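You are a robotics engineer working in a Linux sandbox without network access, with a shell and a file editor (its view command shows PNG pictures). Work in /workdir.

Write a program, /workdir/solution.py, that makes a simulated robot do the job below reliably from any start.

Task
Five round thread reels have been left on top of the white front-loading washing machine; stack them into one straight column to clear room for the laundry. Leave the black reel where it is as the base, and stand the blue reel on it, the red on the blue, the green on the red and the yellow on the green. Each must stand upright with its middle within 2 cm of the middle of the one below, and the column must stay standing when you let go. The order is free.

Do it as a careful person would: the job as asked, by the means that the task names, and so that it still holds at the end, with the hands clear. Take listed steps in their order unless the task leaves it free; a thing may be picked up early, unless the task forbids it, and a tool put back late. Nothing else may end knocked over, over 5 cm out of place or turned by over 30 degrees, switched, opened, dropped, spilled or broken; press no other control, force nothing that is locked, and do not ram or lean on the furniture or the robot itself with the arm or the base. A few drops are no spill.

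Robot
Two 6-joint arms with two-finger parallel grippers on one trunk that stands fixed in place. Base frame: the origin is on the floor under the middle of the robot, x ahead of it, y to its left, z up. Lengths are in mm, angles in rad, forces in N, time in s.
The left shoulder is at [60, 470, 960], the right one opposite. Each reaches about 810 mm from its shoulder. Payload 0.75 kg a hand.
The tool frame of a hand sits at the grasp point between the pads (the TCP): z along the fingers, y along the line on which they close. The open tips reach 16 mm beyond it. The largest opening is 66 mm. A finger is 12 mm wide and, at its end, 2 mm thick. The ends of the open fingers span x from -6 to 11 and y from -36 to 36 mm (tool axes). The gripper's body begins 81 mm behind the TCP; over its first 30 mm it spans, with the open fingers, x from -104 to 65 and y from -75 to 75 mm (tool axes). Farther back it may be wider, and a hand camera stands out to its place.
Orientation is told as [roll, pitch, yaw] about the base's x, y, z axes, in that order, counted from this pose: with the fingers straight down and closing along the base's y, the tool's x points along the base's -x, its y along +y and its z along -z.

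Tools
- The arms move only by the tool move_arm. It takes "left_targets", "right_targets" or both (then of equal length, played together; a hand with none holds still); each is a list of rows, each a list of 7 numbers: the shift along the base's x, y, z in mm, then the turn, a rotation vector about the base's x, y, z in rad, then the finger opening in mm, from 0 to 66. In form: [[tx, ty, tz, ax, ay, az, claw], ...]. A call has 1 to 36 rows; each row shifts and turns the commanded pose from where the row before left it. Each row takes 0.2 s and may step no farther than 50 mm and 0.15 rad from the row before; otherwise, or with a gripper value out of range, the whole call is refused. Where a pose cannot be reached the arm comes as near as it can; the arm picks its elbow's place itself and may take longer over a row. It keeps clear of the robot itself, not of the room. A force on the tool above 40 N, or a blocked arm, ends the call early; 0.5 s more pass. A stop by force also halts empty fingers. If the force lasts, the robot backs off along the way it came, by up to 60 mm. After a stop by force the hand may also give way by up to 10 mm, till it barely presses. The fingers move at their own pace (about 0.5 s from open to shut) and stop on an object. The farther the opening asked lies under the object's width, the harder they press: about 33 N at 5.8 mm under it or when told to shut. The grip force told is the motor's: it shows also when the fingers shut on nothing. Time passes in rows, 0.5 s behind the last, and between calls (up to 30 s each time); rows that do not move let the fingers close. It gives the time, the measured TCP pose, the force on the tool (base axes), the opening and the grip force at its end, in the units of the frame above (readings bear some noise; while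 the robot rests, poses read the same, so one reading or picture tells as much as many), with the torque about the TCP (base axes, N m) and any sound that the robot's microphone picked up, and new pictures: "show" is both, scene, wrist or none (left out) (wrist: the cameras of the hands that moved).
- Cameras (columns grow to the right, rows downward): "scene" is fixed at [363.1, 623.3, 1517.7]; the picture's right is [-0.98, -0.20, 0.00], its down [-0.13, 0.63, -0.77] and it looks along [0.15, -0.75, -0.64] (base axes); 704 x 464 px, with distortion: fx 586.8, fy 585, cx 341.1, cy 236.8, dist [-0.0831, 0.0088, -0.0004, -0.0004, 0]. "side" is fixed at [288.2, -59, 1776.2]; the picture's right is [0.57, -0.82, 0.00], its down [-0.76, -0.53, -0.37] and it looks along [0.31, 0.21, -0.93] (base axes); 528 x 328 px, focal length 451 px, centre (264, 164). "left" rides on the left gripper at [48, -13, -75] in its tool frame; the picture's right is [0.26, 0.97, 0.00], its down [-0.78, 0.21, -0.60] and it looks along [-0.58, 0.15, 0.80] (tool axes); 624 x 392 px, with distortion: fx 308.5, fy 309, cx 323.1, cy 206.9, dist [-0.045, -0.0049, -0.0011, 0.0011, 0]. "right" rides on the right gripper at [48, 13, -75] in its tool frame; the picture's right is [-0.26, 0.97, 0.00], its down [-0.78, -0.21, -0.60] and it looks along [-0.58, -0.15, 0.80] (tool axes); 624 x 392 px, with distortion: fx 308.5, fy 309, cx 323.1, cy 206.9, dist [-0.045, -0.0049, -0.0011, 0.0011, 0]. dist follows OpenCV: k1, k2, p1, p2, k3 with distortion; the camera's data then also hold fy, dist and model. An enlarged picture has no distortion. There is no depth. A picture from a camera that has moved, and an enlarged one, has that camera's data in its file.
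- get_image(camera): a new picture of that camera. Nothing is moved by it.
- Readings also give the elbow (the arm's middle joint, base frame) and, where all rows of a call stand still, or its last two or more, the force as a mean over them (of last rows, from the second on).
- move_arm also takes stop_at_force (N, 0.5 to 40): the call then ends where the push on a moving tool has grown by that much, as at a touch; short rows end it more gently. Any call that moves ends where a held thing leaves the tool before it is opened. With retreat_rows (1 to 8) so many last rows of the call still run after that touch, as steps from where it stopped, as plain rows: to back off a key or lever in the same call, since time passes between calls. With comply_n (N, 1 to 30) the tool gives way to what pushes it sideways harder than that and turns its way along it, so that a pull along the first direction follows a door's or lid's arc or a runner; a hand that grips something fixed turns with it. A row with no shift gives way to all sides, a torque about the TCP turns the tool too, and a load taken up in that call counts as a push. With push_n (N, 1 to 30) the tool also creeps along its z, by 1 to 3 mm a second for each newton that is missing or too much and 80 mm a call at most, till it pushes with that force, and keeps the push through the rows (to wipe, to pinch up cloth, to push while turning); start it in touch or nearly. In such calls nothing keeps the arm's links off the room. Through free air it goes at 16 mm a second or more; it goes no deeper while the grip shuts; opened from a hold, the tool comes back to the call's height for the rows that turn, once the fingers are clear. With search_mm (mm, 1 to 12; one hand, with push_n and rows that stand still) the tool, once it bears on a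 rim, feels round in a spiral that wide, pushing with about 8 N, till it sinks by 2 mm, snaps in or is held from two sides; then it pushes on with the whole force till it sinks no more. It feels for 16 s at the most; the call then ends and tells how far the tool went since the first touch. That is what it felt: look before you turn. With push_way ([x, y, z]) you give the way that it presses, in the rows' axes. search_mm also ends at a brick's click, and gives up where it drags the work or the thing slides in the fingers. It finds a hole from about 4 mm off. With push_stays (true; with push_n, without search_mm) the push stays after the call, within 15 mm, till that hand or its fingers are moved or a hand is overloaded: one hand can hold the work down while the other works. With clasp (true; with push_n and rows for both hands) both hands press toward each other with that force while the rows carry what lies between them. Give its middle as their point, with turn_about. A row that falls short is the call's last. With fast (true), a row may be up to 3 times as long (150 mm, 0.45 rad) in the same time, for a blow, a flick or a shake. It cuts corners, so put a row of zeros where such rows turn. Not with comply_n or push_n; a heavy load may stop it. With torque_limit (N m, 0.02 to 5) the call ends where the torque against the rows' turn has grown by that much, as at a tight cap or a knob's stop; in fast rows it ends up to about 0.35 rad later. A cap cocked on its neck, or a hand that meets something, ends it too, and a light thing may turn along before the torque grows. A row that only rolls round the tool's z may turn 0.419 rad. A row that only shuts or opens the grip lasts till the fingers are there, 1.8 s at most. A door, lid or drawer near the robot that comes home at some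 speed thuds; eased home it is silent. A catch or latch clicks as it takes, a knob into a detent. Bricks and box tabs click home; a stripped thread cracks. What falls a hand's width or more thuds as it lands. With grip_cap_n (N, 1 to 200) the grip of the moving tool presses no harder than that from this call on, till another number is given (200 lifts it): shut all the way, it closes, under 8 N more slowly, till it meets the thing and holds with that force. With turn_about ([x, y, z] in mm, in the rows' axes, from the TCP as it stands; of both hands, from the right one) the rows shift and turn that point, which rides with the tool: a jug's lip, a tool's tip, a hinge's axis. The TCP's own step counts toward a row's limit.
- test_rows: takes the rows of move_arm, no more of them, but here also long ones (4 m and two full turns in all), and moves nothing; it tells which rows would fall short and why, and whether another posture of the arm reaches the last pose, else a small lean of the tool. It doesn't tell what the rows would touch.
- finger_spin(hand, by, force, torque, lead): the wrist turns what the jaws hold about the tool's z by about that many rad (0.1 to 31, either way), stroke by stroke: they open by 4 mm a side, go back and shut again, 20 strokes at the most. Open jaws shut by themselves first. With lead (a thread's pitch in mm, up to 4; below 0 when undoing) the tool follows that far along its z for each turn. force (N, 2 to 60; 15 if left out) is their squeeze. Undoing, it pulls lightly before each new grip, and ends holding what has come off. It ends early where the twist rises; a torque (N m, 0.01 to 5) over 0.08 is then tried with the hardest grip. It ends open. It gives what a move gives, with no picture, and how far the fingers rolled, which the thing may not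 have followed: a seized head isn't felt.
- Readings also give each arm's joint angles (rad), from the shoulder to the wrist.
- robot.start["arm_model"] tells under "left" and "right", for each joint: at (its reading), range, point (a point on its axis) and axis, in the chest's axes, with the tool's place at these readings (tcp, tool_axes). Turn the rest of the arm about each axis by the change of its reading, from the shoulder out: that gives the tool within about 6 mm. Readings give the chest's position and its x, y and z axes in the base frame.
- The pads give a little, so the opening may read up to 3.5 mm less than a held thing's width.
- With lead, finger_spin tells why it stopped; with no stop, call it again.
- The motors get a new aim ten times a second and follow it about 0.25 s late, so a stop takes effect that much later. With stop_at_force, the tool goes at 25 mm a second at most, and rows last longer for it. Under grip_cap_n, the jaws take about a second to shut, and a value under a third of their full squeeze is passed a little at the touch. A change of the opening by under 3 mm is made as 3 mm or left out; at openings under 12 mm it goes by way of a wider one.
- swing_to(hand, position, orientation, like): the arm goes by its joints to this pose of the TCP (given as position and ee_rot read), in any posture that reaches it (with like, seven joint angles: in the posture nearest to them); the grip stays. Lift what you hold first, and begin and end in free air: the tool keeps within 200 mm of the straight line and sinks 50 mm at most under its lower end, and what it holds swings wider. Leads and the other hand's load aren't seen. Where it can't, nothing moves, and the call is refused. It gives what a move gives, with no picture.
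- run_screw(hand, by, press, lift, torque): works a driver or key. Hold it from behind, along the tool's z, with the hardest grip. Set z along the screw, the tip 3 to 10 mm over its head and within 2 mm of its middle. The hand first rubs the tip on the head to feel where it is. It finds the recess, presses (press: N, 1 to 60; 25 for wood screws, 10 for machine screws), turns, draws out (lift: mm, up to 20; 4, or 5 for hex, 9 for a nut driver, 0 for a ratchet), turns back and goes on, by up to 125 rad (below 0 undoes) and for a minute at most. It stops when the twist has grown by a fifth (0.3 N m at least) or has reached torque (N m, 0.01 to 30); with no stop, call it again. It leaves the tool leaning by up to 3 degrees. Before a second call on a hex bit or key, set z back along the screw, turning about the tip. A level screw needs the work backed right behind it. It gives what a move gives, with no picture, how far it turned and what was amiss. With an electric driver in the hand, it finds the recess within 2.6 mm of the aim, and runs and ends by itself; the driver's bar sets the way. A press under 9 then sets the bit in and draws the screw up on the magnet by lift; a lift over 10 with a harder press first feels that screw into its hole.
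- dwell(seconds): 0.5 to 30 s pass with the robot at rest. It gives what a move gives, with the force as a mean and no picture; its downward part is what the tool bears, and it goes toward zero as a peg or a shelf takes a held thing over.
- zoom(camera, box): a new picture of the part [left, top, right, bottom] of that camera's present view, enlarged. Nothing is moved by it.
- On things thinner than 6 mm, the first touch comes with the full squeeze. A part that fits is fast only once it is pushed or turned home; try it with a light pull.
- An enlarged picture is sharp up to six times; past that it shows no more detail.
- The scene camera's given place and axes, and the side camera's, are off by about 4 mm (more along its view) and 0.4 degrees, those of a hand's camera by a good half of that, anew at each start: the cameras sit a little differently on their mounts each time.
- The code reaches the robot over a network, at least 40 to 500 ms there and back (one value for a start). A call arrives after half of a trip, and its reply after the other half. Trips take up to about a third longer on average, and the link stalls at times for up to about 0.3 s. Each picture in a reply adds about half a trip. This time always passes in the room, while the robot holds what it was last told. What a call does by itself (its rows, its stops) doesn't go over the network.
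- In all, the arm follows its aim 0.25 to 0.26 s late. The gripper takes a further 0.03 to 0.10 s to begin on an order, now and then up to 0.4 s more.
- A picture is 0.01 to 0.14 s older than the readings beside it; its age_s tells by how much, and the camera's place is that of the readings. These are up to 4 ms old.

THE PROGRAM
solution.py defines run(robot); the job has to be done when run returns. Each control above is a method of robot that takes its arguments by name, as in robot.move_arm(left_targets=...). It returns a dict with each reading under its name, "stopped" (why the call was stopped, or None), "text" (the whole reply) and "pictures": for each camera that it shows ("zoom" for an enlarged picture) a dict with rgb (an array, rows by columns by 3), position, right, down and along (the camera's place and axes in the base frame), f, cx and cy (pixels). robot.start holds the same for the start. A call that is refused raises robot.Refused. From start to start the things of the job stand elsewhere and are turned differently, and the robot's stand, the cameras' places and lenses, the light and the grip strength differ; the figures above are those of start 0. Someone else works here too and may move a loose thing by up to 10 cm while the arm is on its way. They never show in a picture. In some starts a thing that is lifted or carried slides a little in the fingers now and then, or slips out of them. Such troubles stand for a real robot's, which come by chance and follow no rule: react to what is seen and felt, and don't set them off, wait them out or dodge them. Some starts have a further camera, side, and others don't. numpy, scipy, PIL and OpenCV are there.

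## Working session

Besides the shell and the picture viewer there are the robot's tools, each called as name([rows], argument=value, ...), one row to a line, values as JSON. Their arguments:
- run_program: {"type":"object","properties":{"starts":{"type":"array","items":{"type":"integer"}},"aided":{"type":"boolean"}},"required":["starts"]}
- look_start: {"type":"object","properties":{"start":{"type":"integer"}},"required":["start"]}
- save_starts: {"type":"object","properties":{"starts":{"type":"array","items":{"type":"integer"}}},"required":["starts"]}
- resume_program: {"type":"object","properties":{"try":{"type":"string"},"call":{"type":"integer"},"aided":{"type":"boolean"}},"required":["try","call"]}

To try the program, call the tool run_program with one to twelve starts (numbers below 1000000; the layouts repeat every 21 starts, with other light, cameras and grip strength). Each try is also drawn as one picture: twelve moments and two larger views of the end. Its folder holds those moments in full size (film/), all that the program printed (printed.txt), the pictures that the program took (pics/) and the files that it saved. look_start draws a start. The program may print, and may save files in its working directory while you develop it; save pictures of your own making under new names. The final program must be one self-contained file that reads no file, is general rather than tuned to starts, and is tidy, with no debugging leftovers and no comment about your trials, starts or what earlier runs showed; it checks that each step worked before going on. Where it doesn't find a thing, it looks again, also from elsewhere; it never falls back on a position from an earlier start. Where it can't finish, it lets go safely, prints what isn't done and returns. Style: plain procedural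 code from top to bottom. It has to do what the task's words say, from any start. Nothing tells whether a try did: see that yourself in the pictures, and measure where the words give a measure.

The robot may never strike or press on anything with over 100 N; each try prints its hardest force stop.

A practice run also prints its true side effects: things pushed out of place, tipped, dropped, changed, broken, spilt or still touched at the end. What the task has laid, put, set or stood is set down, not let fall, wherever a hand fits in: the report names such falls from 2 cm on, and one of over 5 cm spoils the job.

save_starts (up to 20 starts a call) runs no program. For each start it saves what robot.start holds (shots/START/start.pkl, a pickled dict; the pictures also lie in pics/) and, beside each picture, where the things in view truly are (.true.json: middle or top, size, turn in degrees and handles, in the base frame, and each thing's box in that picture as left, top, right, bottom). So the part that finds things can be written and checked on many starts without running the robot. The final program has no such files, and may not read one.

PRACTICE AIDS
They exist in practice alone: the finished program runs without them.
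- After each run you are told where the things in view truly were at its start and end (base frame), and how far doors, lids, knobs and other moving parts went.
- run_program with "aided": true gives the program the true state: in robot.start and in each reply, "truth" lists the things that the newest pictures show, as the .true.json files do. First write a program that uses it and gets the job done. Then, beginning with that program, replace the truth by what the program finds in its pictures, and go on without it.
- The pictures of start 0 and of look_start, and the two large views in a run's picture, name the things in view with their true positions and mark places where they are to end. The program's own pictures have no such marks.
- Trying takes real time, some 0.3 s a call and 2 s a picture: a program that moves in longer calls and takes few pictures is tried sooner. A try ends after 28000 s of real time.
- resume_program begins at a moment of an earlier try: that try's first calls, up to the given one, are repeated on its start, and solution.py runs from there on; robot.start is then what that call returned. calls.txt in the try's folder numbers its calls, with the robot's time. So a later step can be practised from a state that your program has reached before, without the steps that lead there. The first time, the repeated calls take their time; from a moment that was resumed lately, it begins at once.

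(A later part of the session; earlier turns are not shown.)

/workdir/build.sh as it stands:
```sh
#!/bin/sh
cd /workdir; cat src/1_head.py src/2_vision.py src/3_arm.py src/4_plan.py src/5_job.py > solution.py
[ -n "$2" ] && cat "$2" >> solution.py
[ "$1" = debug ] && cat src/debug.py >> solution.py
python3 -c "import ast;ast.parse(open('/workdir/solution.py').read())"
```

```bash
cd /workdir && cat src/3_arm.py src/4_plan.py
```

```text
# ---------------------------------------------------------------- arms
# A pose is (position, rotation matrix) of the TCP. The arm reads its pose some millimetres and
# degrees off; "shift" and "tilt" take a reading to the room, as the hand's camera last found them.

def new_arm(start, name):
    model = start["arm_model"][name]
    shoulder, elbow, wrist = (np.array(model["point"][i]) for i in (1, 3, 5))
    arm = {"name": name, "shoulder": shoulder + start["chest position"],
           "upper": np.linalg.norm(elbow - shoulder), "fore": np.linalg.norm(wrist - elbow),
           "hand": np.linalg.norm(model["tcp"] - wrist), "shift": np.zeros(3), "tilt": np.eye(3),
           "grip": OPEN_WIDE, "held": None, "away": False, "way": np.zeros(6), "failed": []}
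    take_reading(arm, start)
    arm["home"], arm["aim"] = arm["read"], pose_at(arm, arm["joints"] + SAG / 2)
    return arm


def take_reading(arm, reply):
    name = arm["name"]
    turn = Rotation.from_euler("xyz", reply[name + "_ee_rot"]).as_matrix() @ np.diag([-1.0, 1.0, -1.0])
    arm["read"] = (np.array(reply[name + "_position"]), turn)
    arm["joints"] = joints_for(arm, arm["read"])
    arm["opening"] = reply[name + "_opening"]


def in_room(arm, pose):
    return pose[0] + arm["shift"], arm["tilt"] @ pose[1]


def as_read(arm, pose):
    return pose[0] - arm["shift"], arm["tilt"].T @ pose[1]


def hand_pose(arm):
    return in_room(arm, arm["read"])


def wrist_from_shoulder(arm, pose):
    return pose[0] - arm["hand"] * pose[1][:, 2] - arm["shoulder"]


def forearm_frame(joints):
    return Rotation.from_euler("ZY", [joints[0], joints[2] - joints[1]]).as_matrix()


def joints_for(arm, pose):
    """The joint angles for a read pose, elbow up, with the wrist always bent the same way."""
    upper, fore, wrist = arm["upper"], arm["fore"], wrist_from_shoulder(arm, pose)
    distance = np.clip(np.linalg.norm(wrist), 100, upper + fore - 2)
    elbow = np.arccos((distance ** 2 - upper ** 2 - fore ** 2) / (2 * upper * fore))
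    rise = np.arcsin(unit(wrist)[2]) + np.arcsin(fore * np.sin(elbow) / distance)
    base = np.array([np.arctan2(wrist[1], wrist[0]), rise, elbow])
    x, y, z = (forearm_frame(base).T @ pose[1]).T
    return np.r_[base, np.arctan2(z[1], -z[2]), np.arccos(np.clip(z[0], -1, 1)), np.arctan2(y[0], -x[0])]


def joint_margin(joints):
    """How far the joints are from the ends of their safe ranges."""
    return min((joints - JOINTS_LOW).min(), (JOINTS_HIGH - joints).min())


def elbow_at(arm, joints):
    return arm["shoulder"] + arm["upper"] * (np.cos(joints[1]) * heading(joints[0]) + np.sin(joints[1]) * UP)


def pose_at(arm, joints):
    """The read pose at these joint angles."""
    forearm = forearm_frame(joints)
    hand = forearm @ Rotation.from_euler("XYX", joints[3:]).as_matrix()
    return (elbow_at(arm, joints) + arm["fore"] * forearm[:, 0] + arm["hand"] * hand[:, 0],
            hand[:, ::-1] * [-1, 1, 1])


def raised_pose(arm, height, back=0.0):
    """The hand's pose so much higher, and drawn back by so much, or more if the arm would have to stretch."""
    position, turn = hand_pose(arm)
    outward, along = wrist_from_shoulder(arm, arm["read"]), unit(np.cross(turn[:, 1], UP))
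    back = max(back, height * min(outward[2] / abs(outward @ along), 0.6))
    return position + height * UP - back * np.sign(outward @ along) * along, turn


def check_motion(arm, reply):
    """See that a motion ran through and that a held reel is still there."""
    take_reading(arm, reply)
    trouble = reply["stopped"] or ("out of reach" in reply["text"] and "out of reach")
    if trouble:
        arm["aim"], arm["way"] = pose_at(arm, arm["joints"] + SAG), np.zeros(6)
    if arm["held"] and arm["opening"] < THREAD:
        colour, arm["held"] = arm["held"]["colour"], None
        raise Setback(f"the {colour} reel slipped out of the fingers")
    if trouble:
        raise Setback(f"the {arm['name']} arm was stopped: {trouble}")


def send(robot, arm, aims):
    """Take the commanded pose through these read poses, in a row each where the step allows it."""
    rows = []
    for start, end in zip([arm["aim"]] + aims, aims):
        shift, turn = end[0] - start[0], Rotation.from_matrix(end[1] @ start[1].T).as_rotvec()
        count = int(max(np.linalg.norm(shift) / 48, np.linalg.norm(turn) / 0.145)) + 1
        rows += [[*map(float, np.r_[shift, turn] / count), arm["grip"]]] * count
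    for first in range(0, len(rows), 36):
        reply = robot.move_arm(**{arm["name"] + "_targets": rows[first:first + 36]})
        arm["aim"], arm["away"] = aims[-1], True
        check_motion(arm, reply)


def swing_home(robot, arm):
    """Swing from near the home pose into it, which sets the commanded pose to a known one."""
    position, orientation, like = ([float(value) for value in robot.start[arm["name"] + key]]
                                   for key in ("_position", "_ee_rot", "_joint angles"))
    try:
        reply = robot.swing_to(hand=arm["name"], position=position, orientation=orientation, like=like)
    except robot.Refused:
        return
    arm["aim"], arm["way"] = arm["home"], np.zeros(6)
    check_motion(arm, reply)


def set_grip(robot, arm, opening):
    arm["grip"] = float(opening)
    send(robot, arm, [arm["aim"]] * 2)


def stages(arm, joints, goal):
    """The joint angles by which to reach the goal. When a stretched arm draws in or reaches out,
    the friction of shoulder and elbow adds up to a force reading near the limit.
    There they move in turns, the one that raises the hand first."""
    change = goal - joints
    if change[1] * change[2] <= 0 or min(joints[2], goal[2]) > STRETCHED:
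        return [goal]
    border = np.clip((STRETCHED - joints[2]) / change[2], 0, 1)
    first, last, lowering = (0, border, 2) if change[2] > 0 else (border, 1, 1)
    count = 1 + int((last - first) * min(2 * abs(change[1]), abs(change[2])) / ELBOW_STEP)
    marks = joints + np.outer(np.linspace(first, last, count + 1), change)
    found = [marks[0]] if first > 0 else []
    for start, end in zip(marks, marks[1:]):
        position, leaning = pose_at(arm, np.where(np.arange(6) == lowering, start, end))
        turn = pose_at(arm, end)[1]
        found += [joints_for(arm, (position + arm["hand"] * (turn - leaning)[:, 2], turn)), end]
    return found + [goal] if last < 1 else found


def move(robot, arm, poses, pace=14.0):
    """Go through the poses by the joints, pace mm a row, easing into each and leading sag and friction.
    A joint that goes on a little the same way keeps the lead that it has. Where a stretched arm moves
    just its shoulder or its elbow, the other bears a little against it, to keep the force reading low."""
    aims, joints = [], arm["joints"]
    lead = np.clip(joints_for(arm, arm["aim"]) - joints, SAG - LEAD_LIMIT, SAG + LEAD_LIMIT)
    for pose in poses:
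        for goal in stages(arm, joints, joints_for(arm, as_read(arm, pose))):
            change = goal - joints
            way = np.sign(change) * (np.abs(change) > 0.0007)
            if goal[2] < STRETCHED and way[1] * way[2] == 0:
                way[1:3] = way[1:3] - 0.4 * way[2:0:-1]
            lead = np.where((way * arm["way"] == 1) & (np.abs(change) < 0.05), lead, SAG + way * FRICTION)
            distance = np.linalg.norm(pose_at(arm, goal)[0] - pose_at(arm, joints)[0])
            count = 2 + int(max(distance / pace, np.abs(change).max() / (0.005 * pace)))
            shares = (1 - np.cos(np.linspace(0, np.pi, count + 1))) / 2
            aims += [pose_at(arm, joints + share * change + lead) for share in shares]
            joints, arm["way"] = goal, way
    send(robot, arm, aims)


def settle(robot, arm, pose, within):
    """Move to the pose, and again while the reading is not within so many mm of it (in height, twice that)."""
    if joint_margin(joints_for(arm, as_read(arm, pose))) < 0:
        raise Setback(f"the {arm['name']} arm does not reach that pose")
    for _ in range(4):
        move(robot, arm, [pose], pace=8.0)
        if np.linalg.norm((hand_pose(arm)[0] - pose[0]) * [1, 1, 0.5]) < within:
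            return


def hand_picture(robot, arm):
    """A new picture of the hand's camera, with the camera's place in the room."""
    reply = robot.get_image(camera=arm["name"])
    picture = dict(reply["pictures"][arm["name"]])
    if arm["name"] + "_position" in reply:
        take_reading(arm, reply)
    picture["position"] = hand_pose(arm)[0] + arm["tilt"] @ (picture["position"] - arm["read"][0])
    for key in ("right", "down", "along"):
        picture[key] = arm["tilt"] @ picture[key]
    return picture


# ---------------------------------------------------------------- planning

def hand_shape(opening):
    """Points on the fingers, their rail, the camera, its mount and the wrist, in the tool frame."""
    points = []
    for back, side in itertools.product(np.linspace(0, 96, 13), (-1, 1)):
        low, high, thick = max(-6 - 0.3 * back, -28), min(11 + 0.23 * back, 28), min(2 + 0.33 * back, 24)
        points += [[x, side * (opening / 2 + y), 16 - back]
                   for x, y in ((low, 0), (high, 0), (low, thick), (high, thick), ((low + high) / 2, thick))]
    points += [[x, y, z] for x, z in ((45, -72), (56, -76), (65, -88), (56, -100)) for y in (-24, 0, 24)]
    return np.vstack([points, grid((-28, 28), np.linspace(-75, 75, 11), (-81, -110)),
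                      grid((-55, -104), (-24, 0, 24), (-104, -148)),
                      grid((-38, 0, 38), (-38, 0, 38), (-140, -170, -200))])


def reel_shape(centre, axis):
    """Points round a reel."""
    around = np.array([FLANGE * heading(a) + h * UP for a in np.arange(12) * np.pi / 6
                       for h in (-HEIGHT / 2, 0, HEIGHT / 2)])
    return centre + around @ turn_between(UP, axis).T


def obstacles(room, arm, without=None):
    """What the arm has to keep clear of, as upright cylinders (x, y, radius, top)."""
    found = [[*cork[:2], radius, room["top"] + CORK_HEIGHT] for cork, radius in room["corks"] or ()]
    found += [[*hand_pose(other)[0][:2], 80, np.inf] for other in room["arms"] if other is not arm]
    for colour, (centre, axis) in room["reels"].items():
        if colour != without:
            rise = HEIGHT / 2 * abs(axis[2]) + FLANGE * np.hypot(*axis[:2])
            found += [[*(centre + h * axis)[:2], FLANGE, centre[2] + rise] for h in (-22, 0, 22)]
    return np.array(found)


def clearance(arm, joints, shape, things, top):
    """The least distance of the hand and forearm from the things; nearness to the top counts less."""
    position, turn = in_room(arm, pose_at(arm, joints))
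    forearm = np.linspace(position - arm["hand"] * turn[:, 2], elbow_at(arm, joints) + arm["shift"], 10)
    points = np.vstack([position + shape @ turn.T, forearm])
    beside = np.linalg.norm(points[:, None, :2] - things[:, :2], axis=2) - things[:, 2]
    above = points[:, None, 2] - things[:, 3]
    gaps = np.where((beside > 0) & (above > 0), np.hypot(beside, above), np.maximum(beside, above)).min(1)
    gaps[-len(forearm):] -= 40
    return min(gaps.min(), 3 * (points[:, 2].min() - top))


def rate(arm, poses, shape, things, top):
    """How good a way through these poses is; -inf where it is out of reach or not clear.
    A way counts less where it is like one that has failed."""
    path = np.array([joints_for(arm, as_read(arm, pose)) for pose in poses])
    margin = joint_margin(path)
    if margin < 0.03 or np.ptp(path[:, [3, 5]], axis=0).max() > 2.0:
        return -np.inf
    gap = min(clearance(arm, joints, shape, things, top) for joints in np.vstack([path, (path[1:] + path[:-1]) / 2]))
    if gap < 2:
        return -np.inf
    elbow, bend = path[:, [2, 4]].min(0)
    strain = 16 * max(0.8 - elbow, 0) + 22 * max(0.5 - elbow, 0) + 25 * max(0.45 - bend, 0) + 100 * max(0.12 - margin, 0)
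    failures = sum(np.linalg.norm(position - poses[-1][0]) < 25 and np.linalg.norm(turn - poses[-1][1]) < 0.21
                   for position, turn in arm["failed"])
    return min(gap, ROOMY) - strain - 7 * failures


def grip_turn(axis, way, pitch):
    """The hand's rotation at a reel: the fingers come along way, slanted toward the reel's foot."""
    z = np.cos(pitch) * way - np.sin(pitch) * axis
    x = -np.sin(pitch) * way - np.cos(pitch) * axis
    return np.column_stack([x, np.cross(z, x), z])


def bearing(arm, point):
    return np.arctan2(*(point - arm["shoulder"])[1::-1])


def is_upright(reel):
    return abs(reel[1][2]) > 0.95


def grip_rise(pitch):
    """How far above the reel's middle it is gripped, so that the camera stays off the top."""
    return max(0.5, 65 * np.cos(pitch) - 88 * np.sin(pitch) + 12 - HEIGHT / 2)


def pick_poses(reel, axis, way, pitch):
    """From the first look at a reel to the grasp."""
    turn = grip_turn(axis, way, pitch)
    if is_upright(reel):
        grasp, look = reel[0] + grip_rise(pitch) * axis, grip_turn(axis, way, max(pitch, np.radians(48)))
    else:
        grasp, look = reel[0] - (3 + OPEN_LOW / 2 * abs(turn[2, 1])) * way, turn
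    return [(grasp - 140 * look[:, 2] + 12 * look[:, 0], look)] + [(grasp - back * turn[:, 2], turn) for back in (65, 25, 0)]


def best_pick(room, arm, colour, reel, pitch):
    """The best rating and poses for taking the reel at this pitch."""
    things, shape = obstacles(room, arm, colour), hand_shape(OPEN_TO_PICK if is_upright(reel) else OPEN_LOW)
    if is_upright(reel):
        ways = [(UP, heading(bearing(arm, reel[0]) + swing), 3 * abs(swing)) for swing in SWINGS]
    else:
        down = unit(reel[1] * reel[1][2] - UP)
        ways = [(sign * reel[1], rotation(roll * reel[1]) @ down, 12 * abs(roll))
                for sign in (-1, 1) for roll in np.linspace(-0.3, 0.3, 7)]
    options = [(pick_poses(reel, axis, way, pitch), cost) for axis, way, cost in ways]
    return max(((rate(arm, poses, shape, things, room["top"]) - cost, poses) for poses, cost in options),
               key=lambda option: option[0])


def place_pose(arm, held, target, way, lift, back=0.0, left=0.0):
    """The hand's pose with the held reel so far above, behind and to the left of its target.
    Where the arm would have to stretch, the reel leans back, and keeps back a little as it will rock forward."""
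    across = np.cross(UP, way)
    upright = grip_turn(UP, way, np.arcsin(-held["axis"][2]))
    upright = turn_between(upright @ held["axis"], UP) @ upright
    for lean in LEANS:
        turn = rotation(-lean * across) @ upright
        foot = target + (lift + FLANGE * lean - HEIGHT / 2) * UP - (back + FLANGE * lean) * way + left * across
        pose = foot + turn @ (HEIGHT / 2 * held["axis"] - held["centre"]), turn
        if joints_for(arm, as_read(arm, pose))[2] > LEAST_BEND:
            break
    return pose


def place_poses(arm, held, target, way):
    """Three poses from which the hand's camera sees the reel below past the held one, and the way on to the target."""
    side = 1 if arm["name"] == "right" else -1
    last = [place_pose(arm, held, target, way, *step) for step in ((26, 22, 50 * side), (20,), (HOVER,))]
    turn = place_pose(arm, held, target, way, 0, 22)[1]
    pitch, camera = np.arcsin(-turn[2, 2]), turn @ (HAND_CAMERA - held["centre"])
    look_pitch = np.clip(pitch, np.radians(40), np.radians(50))
    position, turn = place_pose(arm, held, target, way, 46 + 220 * (look_pitch - np.radians(40)), 120, 95 * side)
    poses = [(position, rotation((look_pitch - np.arcsin(-turn[2, 2])) * np.cross(UP, way)) @ turn)]
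    for back, beside in ((50, 62), (22, 50)):
        lift = (back + np.hypot(*camera[:2])) * np.tan(pitch - 0.3) - camera[2] - HEIGHT / 2
        poses.append(place_pose(arm, held, target, way, np.clip(lift, -18, 30), back, beside * side))
    return poses + last


def best_place(room, arm, held, target):
    """The best rating and way of approach for standing the held reel at the target."""
    things = obstacles(room, arm, held["colour"])
    things = things[np.linalg.norm(things[:, :2] - target[:2], axis=1) > 20]
    shape = np.vstack([hand_shape(OPEN_TO_PICK), reel_shape(held["centre"], held["axis"])])
    best = (-np.inf, None)
    for swing in sorted(SWINGS, key=abs):
        way = heading(bearing(arm, target) + swing)
        lean = np.hypot(*(place_pose(arm, held, target, way, HOVER)[1] @ held["axis"])[:2])
        cost = 90 * lean + 3 * abs(swing)
        if lean < MOST_LEAN and ROOMY - cost > best[0]:
            poses = place_poses(arm, held, target, way)[0 if target[2] > room["top"] + HEIGHT else -2:]
            poses.insert(-1, place_pose(arm, held, target, way, *RETREAT))
            best = max(best, (rate(arm, poses, shape, things, room["top"]) - cost, way), key=lambda option: option[0])
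    return best


def best_carry(room, arm, colour, reel, target):
    """The best rating and pick poses for one arm to take the reel to the target."""
    best = (-np.inf, None)
    for pitch in PITCHES:
        pick_rating, poses = best_pick(room, arm, colour, reel, pitch)
        pitch_cost = 14 * abs(pitch - np.radians(46)) + 30 * max(np.radians(30) - pitch, 0)
        if pick_rating - pitch_cost > best[0]:
            axis = np.array([-np.cos(pitch), 0, -np.sin(pitch)])
            held = {"colour": colour, "axis": axis, "centre": -grip_rise(pitch) * axis}
            rating = min(pick_rating, best_place(room, arm, held, target)[0]) - pitch_cost
            best = max(best, (rating, poses), key=lambda option: option[0])
    return best


def free_spots(room, colour):
    """Free places on the top, among where the reels stood at first, the easiest for both arms first."""
    spots = grid(np.arange(*SPACE_X, 15), np.arange(*SPACE_Y, 15), [room["top"] + HEIGHT / 2])
    spots = spots[room["ground"].find_simplex(spots[:, :2]) >= 0]
    things = obstacles(room, room["arms"][0], colour)
    free = (np.linalg.norm(spots[:, None, :2] - things[:, :2], axis=2) - things[:, 2]).min(1)
    far = np.max([np.linalg.norm(spots - arm["shoulder"], axis=1) for arm in room["arms"]], axis=0)
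    chosen = []
    for spot in spots[np.argsort(far - 3 * np.minimum(free, 90))]:
        if all(np.linalg.norm(spot - other) > 35 for other in chosen):
            chosen.append(spot)
    return chosen[:6]


def place_in_column(room, level):
    """Where the reel of this level belongs: on the one below, which may still have to be stacked."""
    below = room["reels"].get(ORDER[level - 1]) if level else None
    stands = below is not None and np.linalg.norm(below[0] - room["base"] - (level - 1) * HEIGHT * UP) < HEIGHT / 2
    return below[0] + HEIGHT * UP if stands else room["base"] + level * HEIGHT * UP


def grown(room, height):
    """The room as it will be when the column is so many reels high."""
    column = {ORDER[level]: (place_in_column(room, level), UP) for level in range(height)}
    return dict(room, reels={**room["reels"], **column})


def best_plan(plans):
    """A plan is (rating, pick poses, arm, colour, spot); with no spot the reel goes to its place in the column."""
    return max([(-np.inf,)] + plans, key=lambda plan: plan[0])


def plan_direct(room, colour, reel):
    target = place_in_column(room, ORDER.index(colour))
    return best_plan([(*best_carry(room, arm, colour, reel, target), arm, colour, None) for arm in room["arms"]])


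def plan_relay(room, colour):
    """The best plan to stand the reel on a free spot, from which it can be stacked when its turn comes."""
    best, later = best_plan([]), grown(room, ORDER.index(colour))
    for spot in free_spots(room, colour):
        onward = plan_direct(later, colour, (spot, UP))[0]
        for arm in room["arms"] if onward - 7 > best[0] else ():
            rating, poses = best_carry(room, arm, colour, room["reels"][colour], spot)
            best = best_plan([best, (min(rating, onward) - 7, poses, arm, colour, spot)])
    return best


def plan_reel(room, colour):
    direct = plan_direct(room, colour, room["reels"][colour])
    return direct if direct[0] > 10 else best_plan([direct, plan_relay(room, colour)])


def ease_of_pick(room, colour):
    return max(best_pick(room, arm, colour, room["reels"][colour], pitch)[0]
               for arm in room["arms"] for pitch in PITCHES[2::2])


def plan_next(room, level):
    """The plan for this level's reel. Before it comes a reel that the column is about to wall in,
    or one that stands in the way."""
    waiting = [colour for colour in ORDER[level + 1:] if colour in room["reels"]]
    for colour in waiting:
        final = ease_of_pick(grown(room, ORDER.index(colour)), colour)
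        if final < 12 and ease_of_pick(grown(room, level + 1), colour) < min(ease_of_pick(room, colour) - 3, 14):
            plan = plan_relay(room, colour)
            if plan[0] + 4 > final:
                return plan
    best = plan_reel(room, ORDER[level])
    for colour in waiting if best[0] < 0 else ():
        cleared = dict(room, reels={other: reel for other, reel in room["reels"].items() if other != colour})
        if plan_reel(cleared, ORDER[level])[0] > best[0] + 5:
            best = best_plan([best, plan_relay(room, colour)])
    if best[0] == -np.inf:
        raise Setback(f"no clear grasp reaches the {ORDER[level]} reel")
    return best


def gaps_along(room, arm, path):
    """The clearance of the arm and its load at these joint angles, allowing for its sag on the way."""
    things, shape, held = obstacles(room, arm) + [0, 0, 0, 12], hand_shape(arm["grip"]), arm["held"]
    if held:
        shape = np.vstack([shape, reel_shape(held["centre"], held["axis"])])
    return np.array([clearance(arm, joints, shape, things, room["top"]) for joints in path])


def travel(robot, room, arm, pose):
    """Go to a pose by a short clear way, drawing the hand in and up on the way where needed."""
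    best = (np.inf, [])
    for inward, lift in itertools.product((0, 60, 120, 180), (0, 50, 100)):
        ends = [(p - inward * heading(bearing(arm, p)) + lift * UP, turn) for p, turn in (hand_pose(arm), pose)]
        for vias in (ends[:1], ends[1:], ends) if inward or lift else ([],):
            detour = len(vias) * (inward + lift + 30) / 300
            goals = [joints_for(arm, as_read(arm, step)) for step in vias + [pose]]
            if detour > best[0] or any(joint_margin(joints) < 0.1 for joints in goals[:-1]):
                continue
            path = [arm["joints"]]
            for joints in goals:
                count = 2 + int(np.abs((joints - path[-1]) * [3, 3, 2, 1, 1, 0.5]).max() / 0.08)
                path += list(np.linspace(path[-1], joints, count)[1:])
            risk = np.exp((ROOMY - gaps_along(room, arm, path)) / 6).sum()
            best = min(best, (risk + detour, vias), key=lambda route: route[0])
    move(robot, arm, best[1] + [pose], pace=20.0)
```

```bash
cd /workdir && cat src/5_job.py; cat src/debug.py
```

```text
# ---------------------------------------------------------------- finding things

def search(picture, room, colour):
    """The likeliest places (centre, axis) of a reel in a picture, standing at any level or lying."""
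    if room["top"] is None:
        found = reel_candidates(picture, colour, np.arange(*SPACE_Z, 40), [UP], 3)
    else:
        found = (reel_candidates(picture, colour, room["top"] + HEIGHT * (np.arange(5) + 0.5), [UP], 3)
                 + reel_candidates(picture, colour, [room["top"] + FLANGE],
                                   [heading(angle) for angle in np.arange(12) * np.pi / 12], 3))
    return [(centre, axis) for _, centre, axis in sorted(found, key=lambda candidate: -candidate[0])[:4]]


def stands_on(centre, below, within):
    offset = centre - below - HEIGHT * UP
    return np.hypot(*offset[:2]) < within and abs(offset[2]) < HEIGHT / 2


def bears_another(room, centre):
    return any(stands_on(other, centre, 2 * FLANGE) for other, _ in room["reels"].values())


def resting_place(picture, room, colour, centre):
    """Where on its line of sight an upright reel stands. If it is not seen where it last was,
    its size tells whether it is on the top or on another reel."""
    last = room["last"].get(colour)
    if last and is_upright(last) and np.linalg.norm(at_height(picture, centre, last[0][2]) - last[0]) < 20:
        return at_height(picture, centre, last[0][2]) if picture.get("enlarged") == "scene" else last[0]
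    places = [at_height(picture, centre, room["top"] + HEIGHT / 2)]
    for below, _ in filter(is_upright, room["reels"].values()):
        place = at_height(picture, centre, below[2] + HEIGHT)
        if stands_on(place, below, 1.5 * FLANGE):
            places.append(place)
    return min(places, key=lambda place: abs(place[2] - centre[2]))


def confirm(picture, room, colour, centre, axis):
    """The reel's centre and axis if its outline fits there, at a place where a reel can rest; else None."""
    mask, eye = colour_mask(picture, colour), picture["position"]
    centres = eye + np.outer(np.linspace(0.85, 1.15, 11), centre - eye)
    centres = (centres[:, None] + grid((-3, 0, 3), (-3, 0, 3)) @ [picture["right"], picture["down"]]).reshape(-1, 3)
    centre = centres[match_reels(picture, mask, centres, axis).argmax()]
    centre, axis, quality, _ = fit_reel(picture, mask, centre, axis, centre, 60, 0.03 if axis[2] else 0.15)
    if quality < 0.45:
        return None
    if room["top"] is None:
        return centre, axis
    if is_upright((centre, axis)):
        place, axis = resting_place(picture, room, colour, centre), UP
    else:
        place, axis = at_height(picture, centre, room["top"] + FLANGE), unit(axis * [1, 1, 0])
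    return (place, axis) if np.linalg.norm(place - centre) < 30 + 0.035 * np.linalg.norm(centre - eye) else None


def missing_reels(room):
    held = [arm["held"]["colour"] for arm in room["arms"] if arm["held"]]
    return [colour for colour in ORDER if colour not in held and colour not in room["reels"]]


def is_hidden(picture, point, things, radius):
    """Whether one of the things (points with this radius) lies between the camera and the point."""
    sight_line, offsets = unit(point - picture["position"]), np.reshape(things, (-1, 3)) - point
    return ((np.linalg.norm(np.cross(offsets, sight_line), axis=1) < radius) & (offsets @ sight_line < -FLANGE)).any()


def close_up(robot, room, camera, point):
    """An enlarged picture of what a fixed camera sees round the point."""
    picture = room["pictures"][camera]
    size = np.array(picture["rgb"].shape[1::-1])
    corner = np.clip(project(picture, point) - size / 10, 0, size - size / 5)
    reply = robot.zoom(camera=camera, box=[int(value) for value in (*corner, *(corner + size / 5))])
    return dict(reply["pictures"]["zoom"], enlarged=camera)


def find_from_fixed(robot, room, camera):
    """Find the missing reels in a fixed camera's picture, and measure each in an enlarged one."""
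    picture = room["pictures"][camera] = robot.get_image(camera=camera)["pictures"][camera]
    for colour in missing_reels(room):
        for centre, axis in search(picture, room, colour):
            reel = confirm(close_up(robot, room, camera, centre), room, colour, centre, axis)
            if reel:
                room["reels"][colour] = reel
                break


def find_from_hand(robot, room, arm):
    """Find the missing reels in a hand's picture, taking its bearings from a known reel."""
    picture = hand_picture(robot, arm)
    if any(register(arm, picture, colour, reel, 45) for colour, reel in room["reels"].items()
           if in_view(picture["rgb"], project(picture, reel[0]), 40)):
        picture = hand_picture(robot, arm)
    for colour in missing_reels(room):
        for centre, axis in search(picture, room, colour):
            reel = confirm(picture, room, colour, centre, axis)
            if reel:
                room["reels"][colour] = reel
                break


def find_from_elsewhere(robot, room):
    """Look for the missing reels with the free hands, from where they are and then from other places."""
    for y, arm in itertools.product((None, 0, 200, -200), room["arms"]):
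        if arm["held"] or not missing_reels(room):
            continue
        if y is not None:
            point = np.array([np.mean(SPACE_X), y, room["top"]])
            way = heading(bearing(arm, point))
            position = arm["shoulder"] + np.clip((point - arm["shoulder"]) @ way - 230, 330, 450) * way
            position[2] = room["top"] + 210
            slope = np.arctan2(210, np.linalg.norm((point - position)[:2]) + 80)
            travel(robot, room, arm, (position, grip_turn(UP, way, slope + 0.25)))
        find_from_hand(robot, room, arm)
        park(robot, room, arm)


def measure_top(robot, room):
    """Find the height of the machine's top, and a part of it that is safe to use, from the reels on it."""
    for camera in room["cameras"]:
        if len(room["reels"]) < 3:
            find_from_fixed(robot, room, camera)
    for arm in room["arms"]:
        if not room["reels"]:
            find_from_hand(robot, room, arm)
    if not room["reels"]:
        raise Setback("no reel is seen")
    centres = np.array([centre for centre, _ in room["reels"].values()])
    room["top"] = np.median(centres[centres[:, 2] < centres[:, 2].min() + 35, 2]) - HEIGHT / 2
    room["ground"] = Delaunay((centres[:, None, :2] + grid((-5, 5), (-5, 5))).reshape(-1, 2))
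    room["reels"] = {}


def survey(robot, room):
    """Find all reels that are not in a hand, and the cork. A reel that is not seen keeps its last place
    if others hide that, or if one still stands on it."""
    if room["top"] is None:
        measure_top(robot, room)
    room["last"] = {colour: reel for colour, reel in room["reels"].items() if colour != room["lost"]}
    room["reels"], room["pictures"], room["lost"] = {}, {}, None
    for camera in room["cameras"]:
        if missing_reels(room):
            find_from_fixed(robot, room, camera)
            seen = [centre for centre, _ in room["reels"].values()]
            for colour in filter(room["last"].get, reversed(missing_reels(room))):
                centre = room["last"][colour][0]
                if bears_another(room, centre) or is_hidden(room["pictures"][camera], centre, seen, 40):
                    room["reels"][colour] = room["last"][colour]
    if missing_reels(room):
        print("looking with the hands for:", ", ".join(missing_reels(room)))
        find_from_elsewhere(robot, room)
    find_cork(robot, room, room["pictures"]["scene"])
    if "black" in room["reels"] and is_upright(room["reels"]["black"]):
        room["base"] = room["reels"]["black"][0]


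def find_cork(robot, room, scene):
    """Note where the cork stands; where only another camera shows it, it gets a wider margin."""
    others = [room["reels"]["yellow"][0]] if "yellow" in room["reels"] else []
    cork = cork_in(scene, room["top"], others)
    if cork is not None:
        room["corks"] = [(cork, CORK_RADIUS + 4)]
    if room["corks"] is None:
        views = [([robot.get_image(camera=camera)["pictures"][camera] for camera in room["cameras"][1:]], 15),
                 ([hand_picture(robot, arm) for arm in room["arms"]], 30)]
        for pictures, margin in views:
            corks = [cork_in(picture, room["top"], others) for picture in pictures]
            room["corks"] = room["corks"] or [(cork, CORK_RADIUS + margin) for cork in corks if cork is not None]


def check_unmoved(robot, room, arm):
    """See that the fixed camera does not show the bare top where it showed a reel before."""
    picture = robot.get_image(camera="scene")["pictures"]["scene"]
    find_cork(robot, room, picture)
    whitened = colour_mask(picture, "white") - colour_mask(room["pictures"]["scene"], "white")
    position, turn = hand_pose(arm)
    elbow = elbow_at(arm, arm["joints"])
    links = np.vstack([position + hand_shape(arm["grip"]) @ turn.T, np.linspace(arm["shoulder"], elbow, 12),
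                       np.linspace(elbow, position - arm["hand"] * turn[:, 2], 12)])
    for colour, (centre, axis) in room["reels"].items():
        middle = project(picture, (3 * centre + reel_shape(centre, axis)) / 4)
        if look_up(whitened, middle).mean() > 0.6 and not is_hidden(picture, centre, links, 70):
            arm["shift"] = np.zeros(3)
            raise Setback(f"the {colour} reel has been moved")


def register(arm, picture, colour, reel, reach):
    """Find a reel of known place in the hand's picture, within reach of where the hand expects it,
    and correct the hand's place and tilt by it."""
    centre, axis = reel
    mask, steps = colour_mask(picture, colour), np.linspace(-reach, reach, 2 * int(reach / 2.2) + 1)
    offsets = grid(steps, steps, np.linspace(-reach, reach, 7))
    sight_line = unit(centre - picture["position"])
    sideways = unit(np.cross(axis, sight_line))
    centres = centre + offsets @ [sideways, np.cross(sight_line, sideways), sight_line]
    scores = match_reels(picture, mask, centres, axis) - 0.08 * np.linalg.norm(offsets, axis=1) / reach
    seen, seen_axis, quality, _ = fit_reel(picture, mask, centres[scores.argmax()], axis, centre, reach / 3, reach / 650)
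    if quality < 0.35 or np.linalg.norm(seen - centre) > reach + 4:
        return False
    correction, position = turn_between(seen_axis, axis), hand_pose(arm)[0]
    arm["tilt"] = correction @ arm["tilt"]
    arm["shift"] = arm["shift"] + centre - position - correction @ (seen - position)
    return True


def find_again(room, arm, picture, colour, reach):
    """Register the hand by a reel; if that is not there, doubt its place and forget the hand's corrections."""
    if not register(arm, picture, colour, room["reels"][colour], reach):
        room["lost"], arm["shift"], arm["tilt"] = colour, np.zeros(3), np.eye(3)
        raise Setback(f"the {colour} reel is not where it was")


def measure_held(arm, picture):
    """Measure how the reel sits in the fingers; where it no longer fits, seek where it has slid or turned to."""
    held, (position, turn) = arm["held"], hand_pose(arm)
    mask, centre = colour_mask(picture, held["colour"]), position + turn @ held["centre"]
    fits = [fit_reel(picture, mask, centre, turn @ held["axis"], centre, 6, 0.04)]
    if fits[0][2] < 0.62:
        offsets, options = grid(np.arange(-20, 21, 2), (-3, 0, 3), np.arange(-20, 21, 2)), []
        centres = centre + offsets @ turn.T
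        for angle in np.linspace(-0.6, 0.6, 9):
            axis = turn @ rotation([0, angle, 0]) @ held["axis"]
            scores = match_reels(picture, mask, centres, axis) - 0.003 * np.linalg.norm(offsets, axis=1)
            options.append((scores.max() - 0.1 * abs(angle), centres[scores.argmax()], axis))
        _, centre, axis = max(options, key=lambda option: option[0])
        fits.append(fit_reel(picture, mask, centre, axis, centre, 10, 0.2))
    centre, axis, quality, _ = fits[-1] if fits[-1][2] > fits[0][2] + 0.06 else fits[0]
    if quality < 0.35:
        raise Setback(f"the {held['colour']} reel is not seen in the fingers")
    held["centre"], held["axis"] = turn.T @ (centre - position), turn.T @ axis


def register_by_scene(robot, room, arm, alone):
    """Correct the hand's place, but not its height, by where the scene camera sees the held reel.
    The black fingers may hide a part of it; then this view counts less, unless it is the only one."""
    held, (position, turn) = arm["held"], hand_pose(arm)
    centre, axis = position + turn @ held["centre"], turn @ held["axis"]
    picture = close_up(robot, room, "scene", centre)
    mask, steps = colour_mask(picture, held["colour"]), np.arange(-20, 21)
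    centres = centre + grid(steps, steps) @ [picture["right"], picture["down"]]
    scores = match_reels(picture, np.maximum(mask, colour_mask(picture, "black") / 2), centres, axis)
    start = centres[(scores - 0.002 * np.linalg.norm(centres - centre, axis=1)).argmax()]
    seen, _, quality, _ = fit_reel(picture, mask, start, axis, start, 2, 0.02)
    miss = at_height(picture, seen, centre[2]) - centre
    weight = quality > 0.4 if alone else ramp(quality, 0.3, 0.7) * ramp(np.linalg.norm(miss), 14, 7)
    arm["shift"] = arm["shift"] + weight * miss


# ---------------------------------------------------------------- handling reels

def park(robot, room, arm):
    """Bring an arm back to where it started, out of the fixed camera's view of the reels."""
    if arm["away"]:
        arm["grip"] = arm["grip"] if arm["held"] else OPEN_WIDE
        travel(robot, room, arm, in_room(arm, arm["home"]))
        swing_home(robot, arm)
        arm["away"] = False


def withdraw(robot, room, arm):
    """Lift the hand off whatever stands between its fingers and park it, going on after a stop."""
    for _ in range(3):
        try:
            if arm["away"] and gaps_along(room, arm, [arm["joints"]])[0] < 40:
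                move(robot, arm, [raised_pose(arm, *RETREAT)], pace=10.0)
            park(robot, room, arm)
        except (Setback, robot.Refused) as setback:
            print(setback)


def pick(robot, room, arm, colour, poses):
    """Close in on the reel under the eye of the hand's camera, grip it and lift it."""
    reel = room["reels"][colour]
    if bears_another(room, reel[0]):
        raise Setback(f"the {colour} reel cannot be taken, as another stands on it")
    opening = arm["grip"] = OPEN_TO_PICK if is_upright(reel) else OPEN_LOW
    travel(robot, room, arm, poses[0])
    find_again(room, arm, hand_picture(robot, arm), colour, 45)
    for pose, reach in zip(poses[:-1], (14, 12, 8)):
        settle(robot, arm, pose, 3.0)
        find_again(room, arm, hand_picture(robot, arm), colour, reach)
        if reach > 8:
            check_unmoved(robot, room, arm)
    for _ in range(3):
        settle(robot, arm, poses[-1], 1.5)
        find_again(room, arm, hand_picture(robot, arm), colour, 6)
        miss = poses[-1][1].T @ (hand_pose(arm)[0] - poses[-1][0])
        if abs(miss[1]) < 2 and np.linalg.norm(miss) < 4:
            break
    position, turn = hand_pose(arm)
    set_grip(robot, arm, 2 * FLANGE + 6)
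    set_grip(robot, arm, 0)
    if not 1.5 * THREAD < arm["opening"] < 2 * FLANGE + 4:
        set_grip(robot, arm, opening)
        raise Setback(f"the fingers did not close on the {colour} reel")
    axis = turn.T @ reel[1]
    arm["held"] = {"colour": colour, "centre": turn.T @ (reel[0] - position), "axis": -np.sign(axis[0]) * axis,
                   "tries": 0}
    del room["reels"][colour]
    move(robot, arm, [raised_pose(arm, 25), (poses[1][0] + 35 * UP, turn)], pace=8.0)
    measure_held(arm, hand_picture(robot, arm))


def foot_offset(arm, target):
    """How far the held reel's foot is beside its place, and its rim's lowest point above it."""
    position, turn = hand_pose(arm)
    axis = turn @ arm["held"]["axis"]
    offset = position + turn @ arm["held"]["centre"] - HEIGHT / 2 * axis - (target - HEIGHT / 2 * UP)
    return np.hypot(*(offset - FLANGE * axis)[:2]), offset[2] - FLANGE * np.hypot(*axis[:2])


def let_go(robot, room, arm, place):
    colour, arm["held"] = arm["held"]["colour"], None
    room["reels"][colour] = (place, UP)
    set_grip(robot, arm, 2 * FLANGE + 4)
    set_grip(robot, arm, OPEN_WIDE if place[2] > room["top"] + HEIGHT else OPEN_TO_PICK)
    if arm["opening"] < OPEN_TO_PICK - 6:
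        raise Setback("the fingers did not open")


def lower(robot, arm, distance):
    """Lower the hand gently, and tell whether it sank."""
    position, turn = hand_pose(arm)
    move(robot, arm, [(position - distance * UP, turn)], pace=1.5)
    return position[2] - hand_pose(arm)[0][2] > 0.8


def measure_both(robot, room, arm, base, reach):
    """Measure the held reel and the base reel in one picture. From close by the base may be out of view."""
    picture, reel = hand_picture(robot, arm), room["reels"][base]
    measure_held(arm, picture)
    shown = in_view(picture["rgb"], project(picture, outline(picture["position"], *reel, 0)[0]), 3).mean()
    if reach > HOVER or shown > 0.42:
        find_again(room, arm, picture, base, reach)
        return True
    return shown > 0.28 and register(arm, picture, base, reel, reach)


def stack(robot, room, arm, base, way):
    """Stand the held reel on the base reel, a little toward the column's axis, measuring one against the other.
    The scene camera helps with the last millimetres. Where the hand's camera loses the base, touch tells the height."""
    held, below = arm["held"], room["reels"][base][0]
    target = below + HEIGHT * UP + (room["base"] - below) * [0.4, 0.4, 0]
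    travel(robot, room, arm, place_poses(arm, held, target, way)[0])
    measure_both(robot, room, arm, base, 40)
    for step, reach in ((1, 18), (2, 10)):
        settle(robot, arm, place_poses(arm, held, target, way)[step], 3.0)
        measure_both(robot, room, arm, base, reach)
        check_unmoved(robot, room, arm)
    for pose in place_poses(arm, held, target, way)[3:]:
        settle(robot, arm, pose, 2.0)
    stalls = 0
    for allowed in np.linspace(3.5, 7, 16):
        seen = measure_both(robot, room, arm, base, 7)
        gap = foot_offset(arm, target)[1]
        touches = (seen and gap < (2.5 if stalls else 0.7)) or (stalls >= 2 and gap < 8)
        if touches and not seen:
            arm["shift"] = arm["shift"] - gap * UP
        register_by_scene(robot, room, arm, not seen)
        beside, gap = foot_offset(arm, target)
        if touches and beside < allowed:
            let_go(robot, room, arm, target)
            return
        if gap < -9:
            break
        if beside > (allowed - 1 if gap > 4.5 else allowed):
            if gap < 4.5:
                move(robot, arm, [raised_pose(arm, HOVER + 2)], pace=4.0)
            settle(robot, arm, place_pose(arm, held, target, way, HOVER), 1.2)
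            stalls = 0
        else:
            stalls = 0 if lower(robot, arm, max(gap - (3 if seen else 5), 2.5)) else stalls + 1
    raise Setback(f"the {held['colour']} reel could not be lined up with the {base} one")


def set_down(robot, room, arm, spot, way):
    """Stand the held reel on the top, lowering it till the hand sinks no more."""
    held = arm["held"]
    travel(robot, room, arm, place_pose(arm, held, spot, way, 70, 25))
    for lift in (24, 12):
        measure_held(arm, hand_picture(robot, arm))
        settle(robot, arm, place_pose(arm, held, spot, way, lift), 2.0)
    stalls = 0
    for _ in range(18):
        stalls = 0 if lower(robot, arm, 2.5) else stalls + 1
        if stalls == 2:
            let_go(robot, room, arm, spot)
            return
    raise Setback("the top was not felt under the reel")


def column_height(room):
    """How many reels, from the black one up, stand as they should. One well off the middle is to be
    set again, unless it already bears another."""
    centres = [room["reels"][colour][0] for colour in itertools.takewhile(
        lambda colour: colour in room["reels"] and is_upright(room["reels"][colour]), ORDER)]
    offsets = []
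    for level, centre in enumerate(centres):
        offset = np.linalg.norm((centre - centres[max(level - 1, 0)])[:2])
        if offset > 19 or abs(centre[2] - room["top"] - HEIGHT * (level + 0.5)) > HEIGHT / 2:
            break
        offsets.append(offset)
    return len(offsets) - bool(offsets and offsets[-1] > 13)


def stand_aside(robot, room, arm, spots):
    """Stand the held reel on the first of these spots that the hand reaches, or on another free one."""
    for spot in spots + free_spots(room, arm["held"]["colour"]):
        rating, way = best_place(room, arm, arm["held"], spot)
        if rating > -np.inf:
            set_down(robot, room, arm, spot, way)
            return
    raise Setback(f"there is no place to stand the {arm['held']['colour']} reel")


def bring_next(robot, room, level):
    """Stack the next reel, or stand a reel where it can be taken better. A reel still in a hand comes first.
    A grasp or a way to the column is listed as failed till it has worked."""
    colour, arm, spot = ORDER[level], next((arm for arm in room["arms"] if arm["held"]), None), None
    if arm is None:
        if colour not in room["reels"] or room["base"] is None:
            raise Setback(f"the {colour} reel is not found")
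        _, poses, arm, taken, spot = plan_next(room, level)
        arm["failed"].append(poses[-1])
        pick(robot, room, arm, taken, poses)
        arm["failed"].pop()
    held = arm["held"]
    held["tries"] += 1
    if spot is None and held["colour"] == colour == "black":
        spot = room["base"]
    if spot is None and held["colour"] == colour and held["tries"] <= 3:
        target = place_in_column(room, level)
        rating, way = best_place(room, arm, held, target)
        if rating > -np.inf:
            arm["failed"].append(place_pose(arm, held, target, way, HOVER))
            stack(robot, room, arm, ORDER[level - 1], way)
            arm["failed"].pop()
            return
    stand_aside(robot, room, arm, [] if spot is None else [spot])


def run(robot):
    arms = [new_arm(robot.start, name) for name in ("left", "right")]
    room = {"arms": arms, "cameras": [name for name in ("scene", "side") if name in robot.start["pictures"]],
            "pictures": {}, "top": None, "ground": None, "base": None, "corks": None,
            "reels": {}, "last": {}, "lost": None}
    level, setbacks = 0, 0
    for number in range(ROUNDS + 1):
        giving_up = number == ROUNDS or setbacks == SETBACKS
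        try:
            for arm in arms if number == 0 else ():
                swing_home(robot, arm)
            survey(robot, room)
            level = column_height(room)
            if level == len(ORDER):
                print("done: the five reels stand in one column")
                return
            if not giving_up:
                bring_next(robot, room, level)
                setbacks = 0
            for arm in arms:
                if giving_up and arm["held"]:
                    stand_aside(robot, room, arm, [])
        except (Setback, robot.Refused) as setback:
            print(setback)
            setbacks += 1
        for arm in arms:
            withdraw(robot, room, arm)
        if giving_up:
            break
    print("not done; these reels are not in the column:", ", ".join(ORDER[level:]))


# ======== DEBUG
import time as _time, traceback as _tb
np.set_printoptions(suppress=True, precision=1, linewidth=200)
import builtins as _b
_OUT=open('log.txt','w')
def print(*a,**k):
    _b.print(*a,file=_OUT,flush=True)
    if not str(a[0]).startswith((' ','SURVEY','PLAN')): _b.print(*[str(x)[:600] for x in a])
_TILES=[]; _N=[0]; _LABEL=['']
def _wrap(name):
    def deco(f):
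        old=globals()[name]
        globals()[name]=lambda *a,**k: f(old,*a,**k)
    return deco
@_wrap('fit_reel')
def _(old,picture,mask,start,axis,*a):
    r=old(picture,mask,start,axis,*a)
    im=np.ascontiguousarray(picture['rgb'][:,:,::-1]).copy()
    px=project(picture,outline(picture['position'],r[0],r[1],0.1)[0])
    for p in px[::2]: cv2.circle(im,(int(round(p[0])),int(round(p[1]))),1,(255,0,255),-1)
    c=np.clip(px.mean(0),[110,110],np.array(im.shape[1::-1])-110).astype(int)
    im=cv2.resize(im[c[1]-110:c[1]+110,c[0]-110:c[0]+110],(176,176),interpolation=cv2.INTER_AREA)
    cv2.putText(im,'%d q%.2f v%.2f'%(len(_TILES),r[2],r[3]),(2,170),0,0.45,(0,255,255),1)
    _TILES.append(im); _LABEL[0]='#%d q%.2f v%.2f'%(len(_TILES)-1,r[2],r[3])
    return r
@_wrap('confirm')
def _(old,picture,room,colour,c,a):
    r=old(picture,room,colour,c,a)
    if r is None or room['top'] is None: print('   confirm',colour,_LABEL[0],c,None if r is None else r[0])
    return r
@_wrap('survey')
def _(old,robot,room):
    old(robot,room); print('SURVEY top %.1f'%(room['top'] or 0),{k:(v[0].round(1).tolist()+([] if v[1][2] else v[1].round(2).tolist())) for k,v in room['reels'].items()},[(c.round().tolist(),r) for c,r in room['corks'] or ()])
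@_wrap('register')
def _(old,arm,picture,colour,reel,reach):
    s,t=arm['shift'],arm['tilt']; r=old(arm,picture,colour,reel,reach)
    print('   reg',colour,reach,r,_LABEL[0],'dshift',arm['shift']-s,'shift',arm['shift'],'tilt',np.degrees(Rotation.from_matrix(arm['tilt']).as_rotvec()))
    return r
@_wrap('measure_held')
def _(old,arm,picture):
    try: old(arm,picture)
    finally:
        h=arm['held']; print('   held',_LABEL[0],h['centre'],'pitch %.1f roll %.1f'%(np.degrees(np.arcsin(-h['axis'][2])),np.degrees(h['axis'][1])),'open',arm['opening'])
@_wrap('move')
def _(old,robot,arm,poses,pace=14.0):
    p0=hand_pose(arm)[0]; old(robot,arm,poses,pace); p,R=hand_pose(arm)
    print('      move',arm['name'][0],len(poses),'by',poses[-1][0]-p0,'err',p-poses[-1][0],np.degrees(Rotation.from_matrix(R@poses[-1][1].T).as_rotvec()),'lag',((joints_for(arm,arm['aim'])-arm['joints'])*1e3).round(),'q',np.array2string(arm['joints'][1:],precision=2),'F %.0f'%np.linalg.norm(_LAST[0][arm['name']+'_ft_force']),'t',_LAST[0]['t'])
@_wrap('foot_offset')
def _(old,arm,target):
    r=old(arm,target); _FOOT[0]^=1
    if not _FOOT[0]: print('   FOOT beside %.1f gap %.1f lean %.1f'%(*r,np.degrees(np.arccos((hand_pose(arm)[1]@arm['held']['axis'])[2]))))
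    return r
_FOOT=[0]
@_wrap('register_by_scene')
def _(old,robot,room,arm,alone):
    s=arm['shift']; p,R=hand_pose(arm); h=arm['held']; old(robot,room,arm,alone); print('   SCENE',h['colour'],_LABEL[0],'dshift',arm['shift']-s,'alone',alone)
@_wrap('plan_next')
def _(old,room,level):
    t=_time.process_time(); plan=old(room,level); r,poses,arm,colour,spot=plan; z=poses[-1][1][:,2]
    print('PLAN',colour,arm['name'],'pitch %.0f swing %.0f'%(np.degrees(np.arcsin(-z[2])),np.degrees(np.arctan2(z[1],z[0])-bearing(arm,poses[-1][0]))),'direct' if spot is None else 'RELAY %s'%spot,'rate %.1f'%r,'cpu %.1f'%(_time.process_time()-t))
    return plan
@_wrap('best_place')
def _(old,room,arm,held,target):
    r=old(room,arm,held,target)
    if 'tries' in held: print('   place way: rate %.1f'%r[0], 'none' if r[1] is None else 'swing %.0f lean %.0f'%(np.degrees(np.arctan2(r[1][1],r[1][0])-bearing(arm,target)),np.degrees(np.arccos(min(1,(place_pose(arm,held,target,r[1],HOVER)[1]@held['axis'])[2])))))
    return r
_LOG=[]; _LAST=[None]
@_wrap('send')
def _(old,robot,arm,rows):
    b=arm['joints']
    try: old(robot,arm,rows)
    finally:
        r=_LAST[0]; n=arm['name']
        _LOG.append(np.r_[n=='left',r['t'],len(rows),joints_for(arm,arm['aim']),arm['joints'],b,r[n+'_joint angles'],r[n+'_ft_force'],arm['way'],bool(r['stopped'])])
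class _Robot:
    def __init__(s,r): s._r=r; s.start=r.start; s.Refused=r.Refused
    def __getattr__(s,n):
        def call(**k):
            r=getattr(s._r,n)(**k); _N[0]+=1
            if n=='move_arm': _LAST[0]=r
            odd=[l for l in r['text'].split('\n') if not l.startswith(('t:','left_','right_','chest','stops so far','stopped in')) and 'times; it has' not in l and 'joints allow a turn' not in l]
            if n in ('move_arm','swing_to') and (r['stopped'] or odd): print('!!! call',_N[0],'t',r.get('t'),r['stopped'],odd)
            return r
        return call
@_wrap('run')
def _(old,robot):
    try: old(_Robot(robot))
    except Exception: print('CRASH',_tb.format_exc())
    finally:
        np.save('log.npy',np.array(_LOG))
        T=_TILES+[np.zeros((176,176,3),np.uint8)]*(-len(_TILES)%60)
        for b in range(0,len(T),60):
            cv2.imwrite('fits%d.jpg'%(b//60),np.vstack([np.hstack(T[b+i:b+i+10]) for i in range(0,60,10)]))
```

```bash
cd /workdir && ./build.sh debug && wc solution.py
```

```text
 1308  8333 67132 solution.py
```

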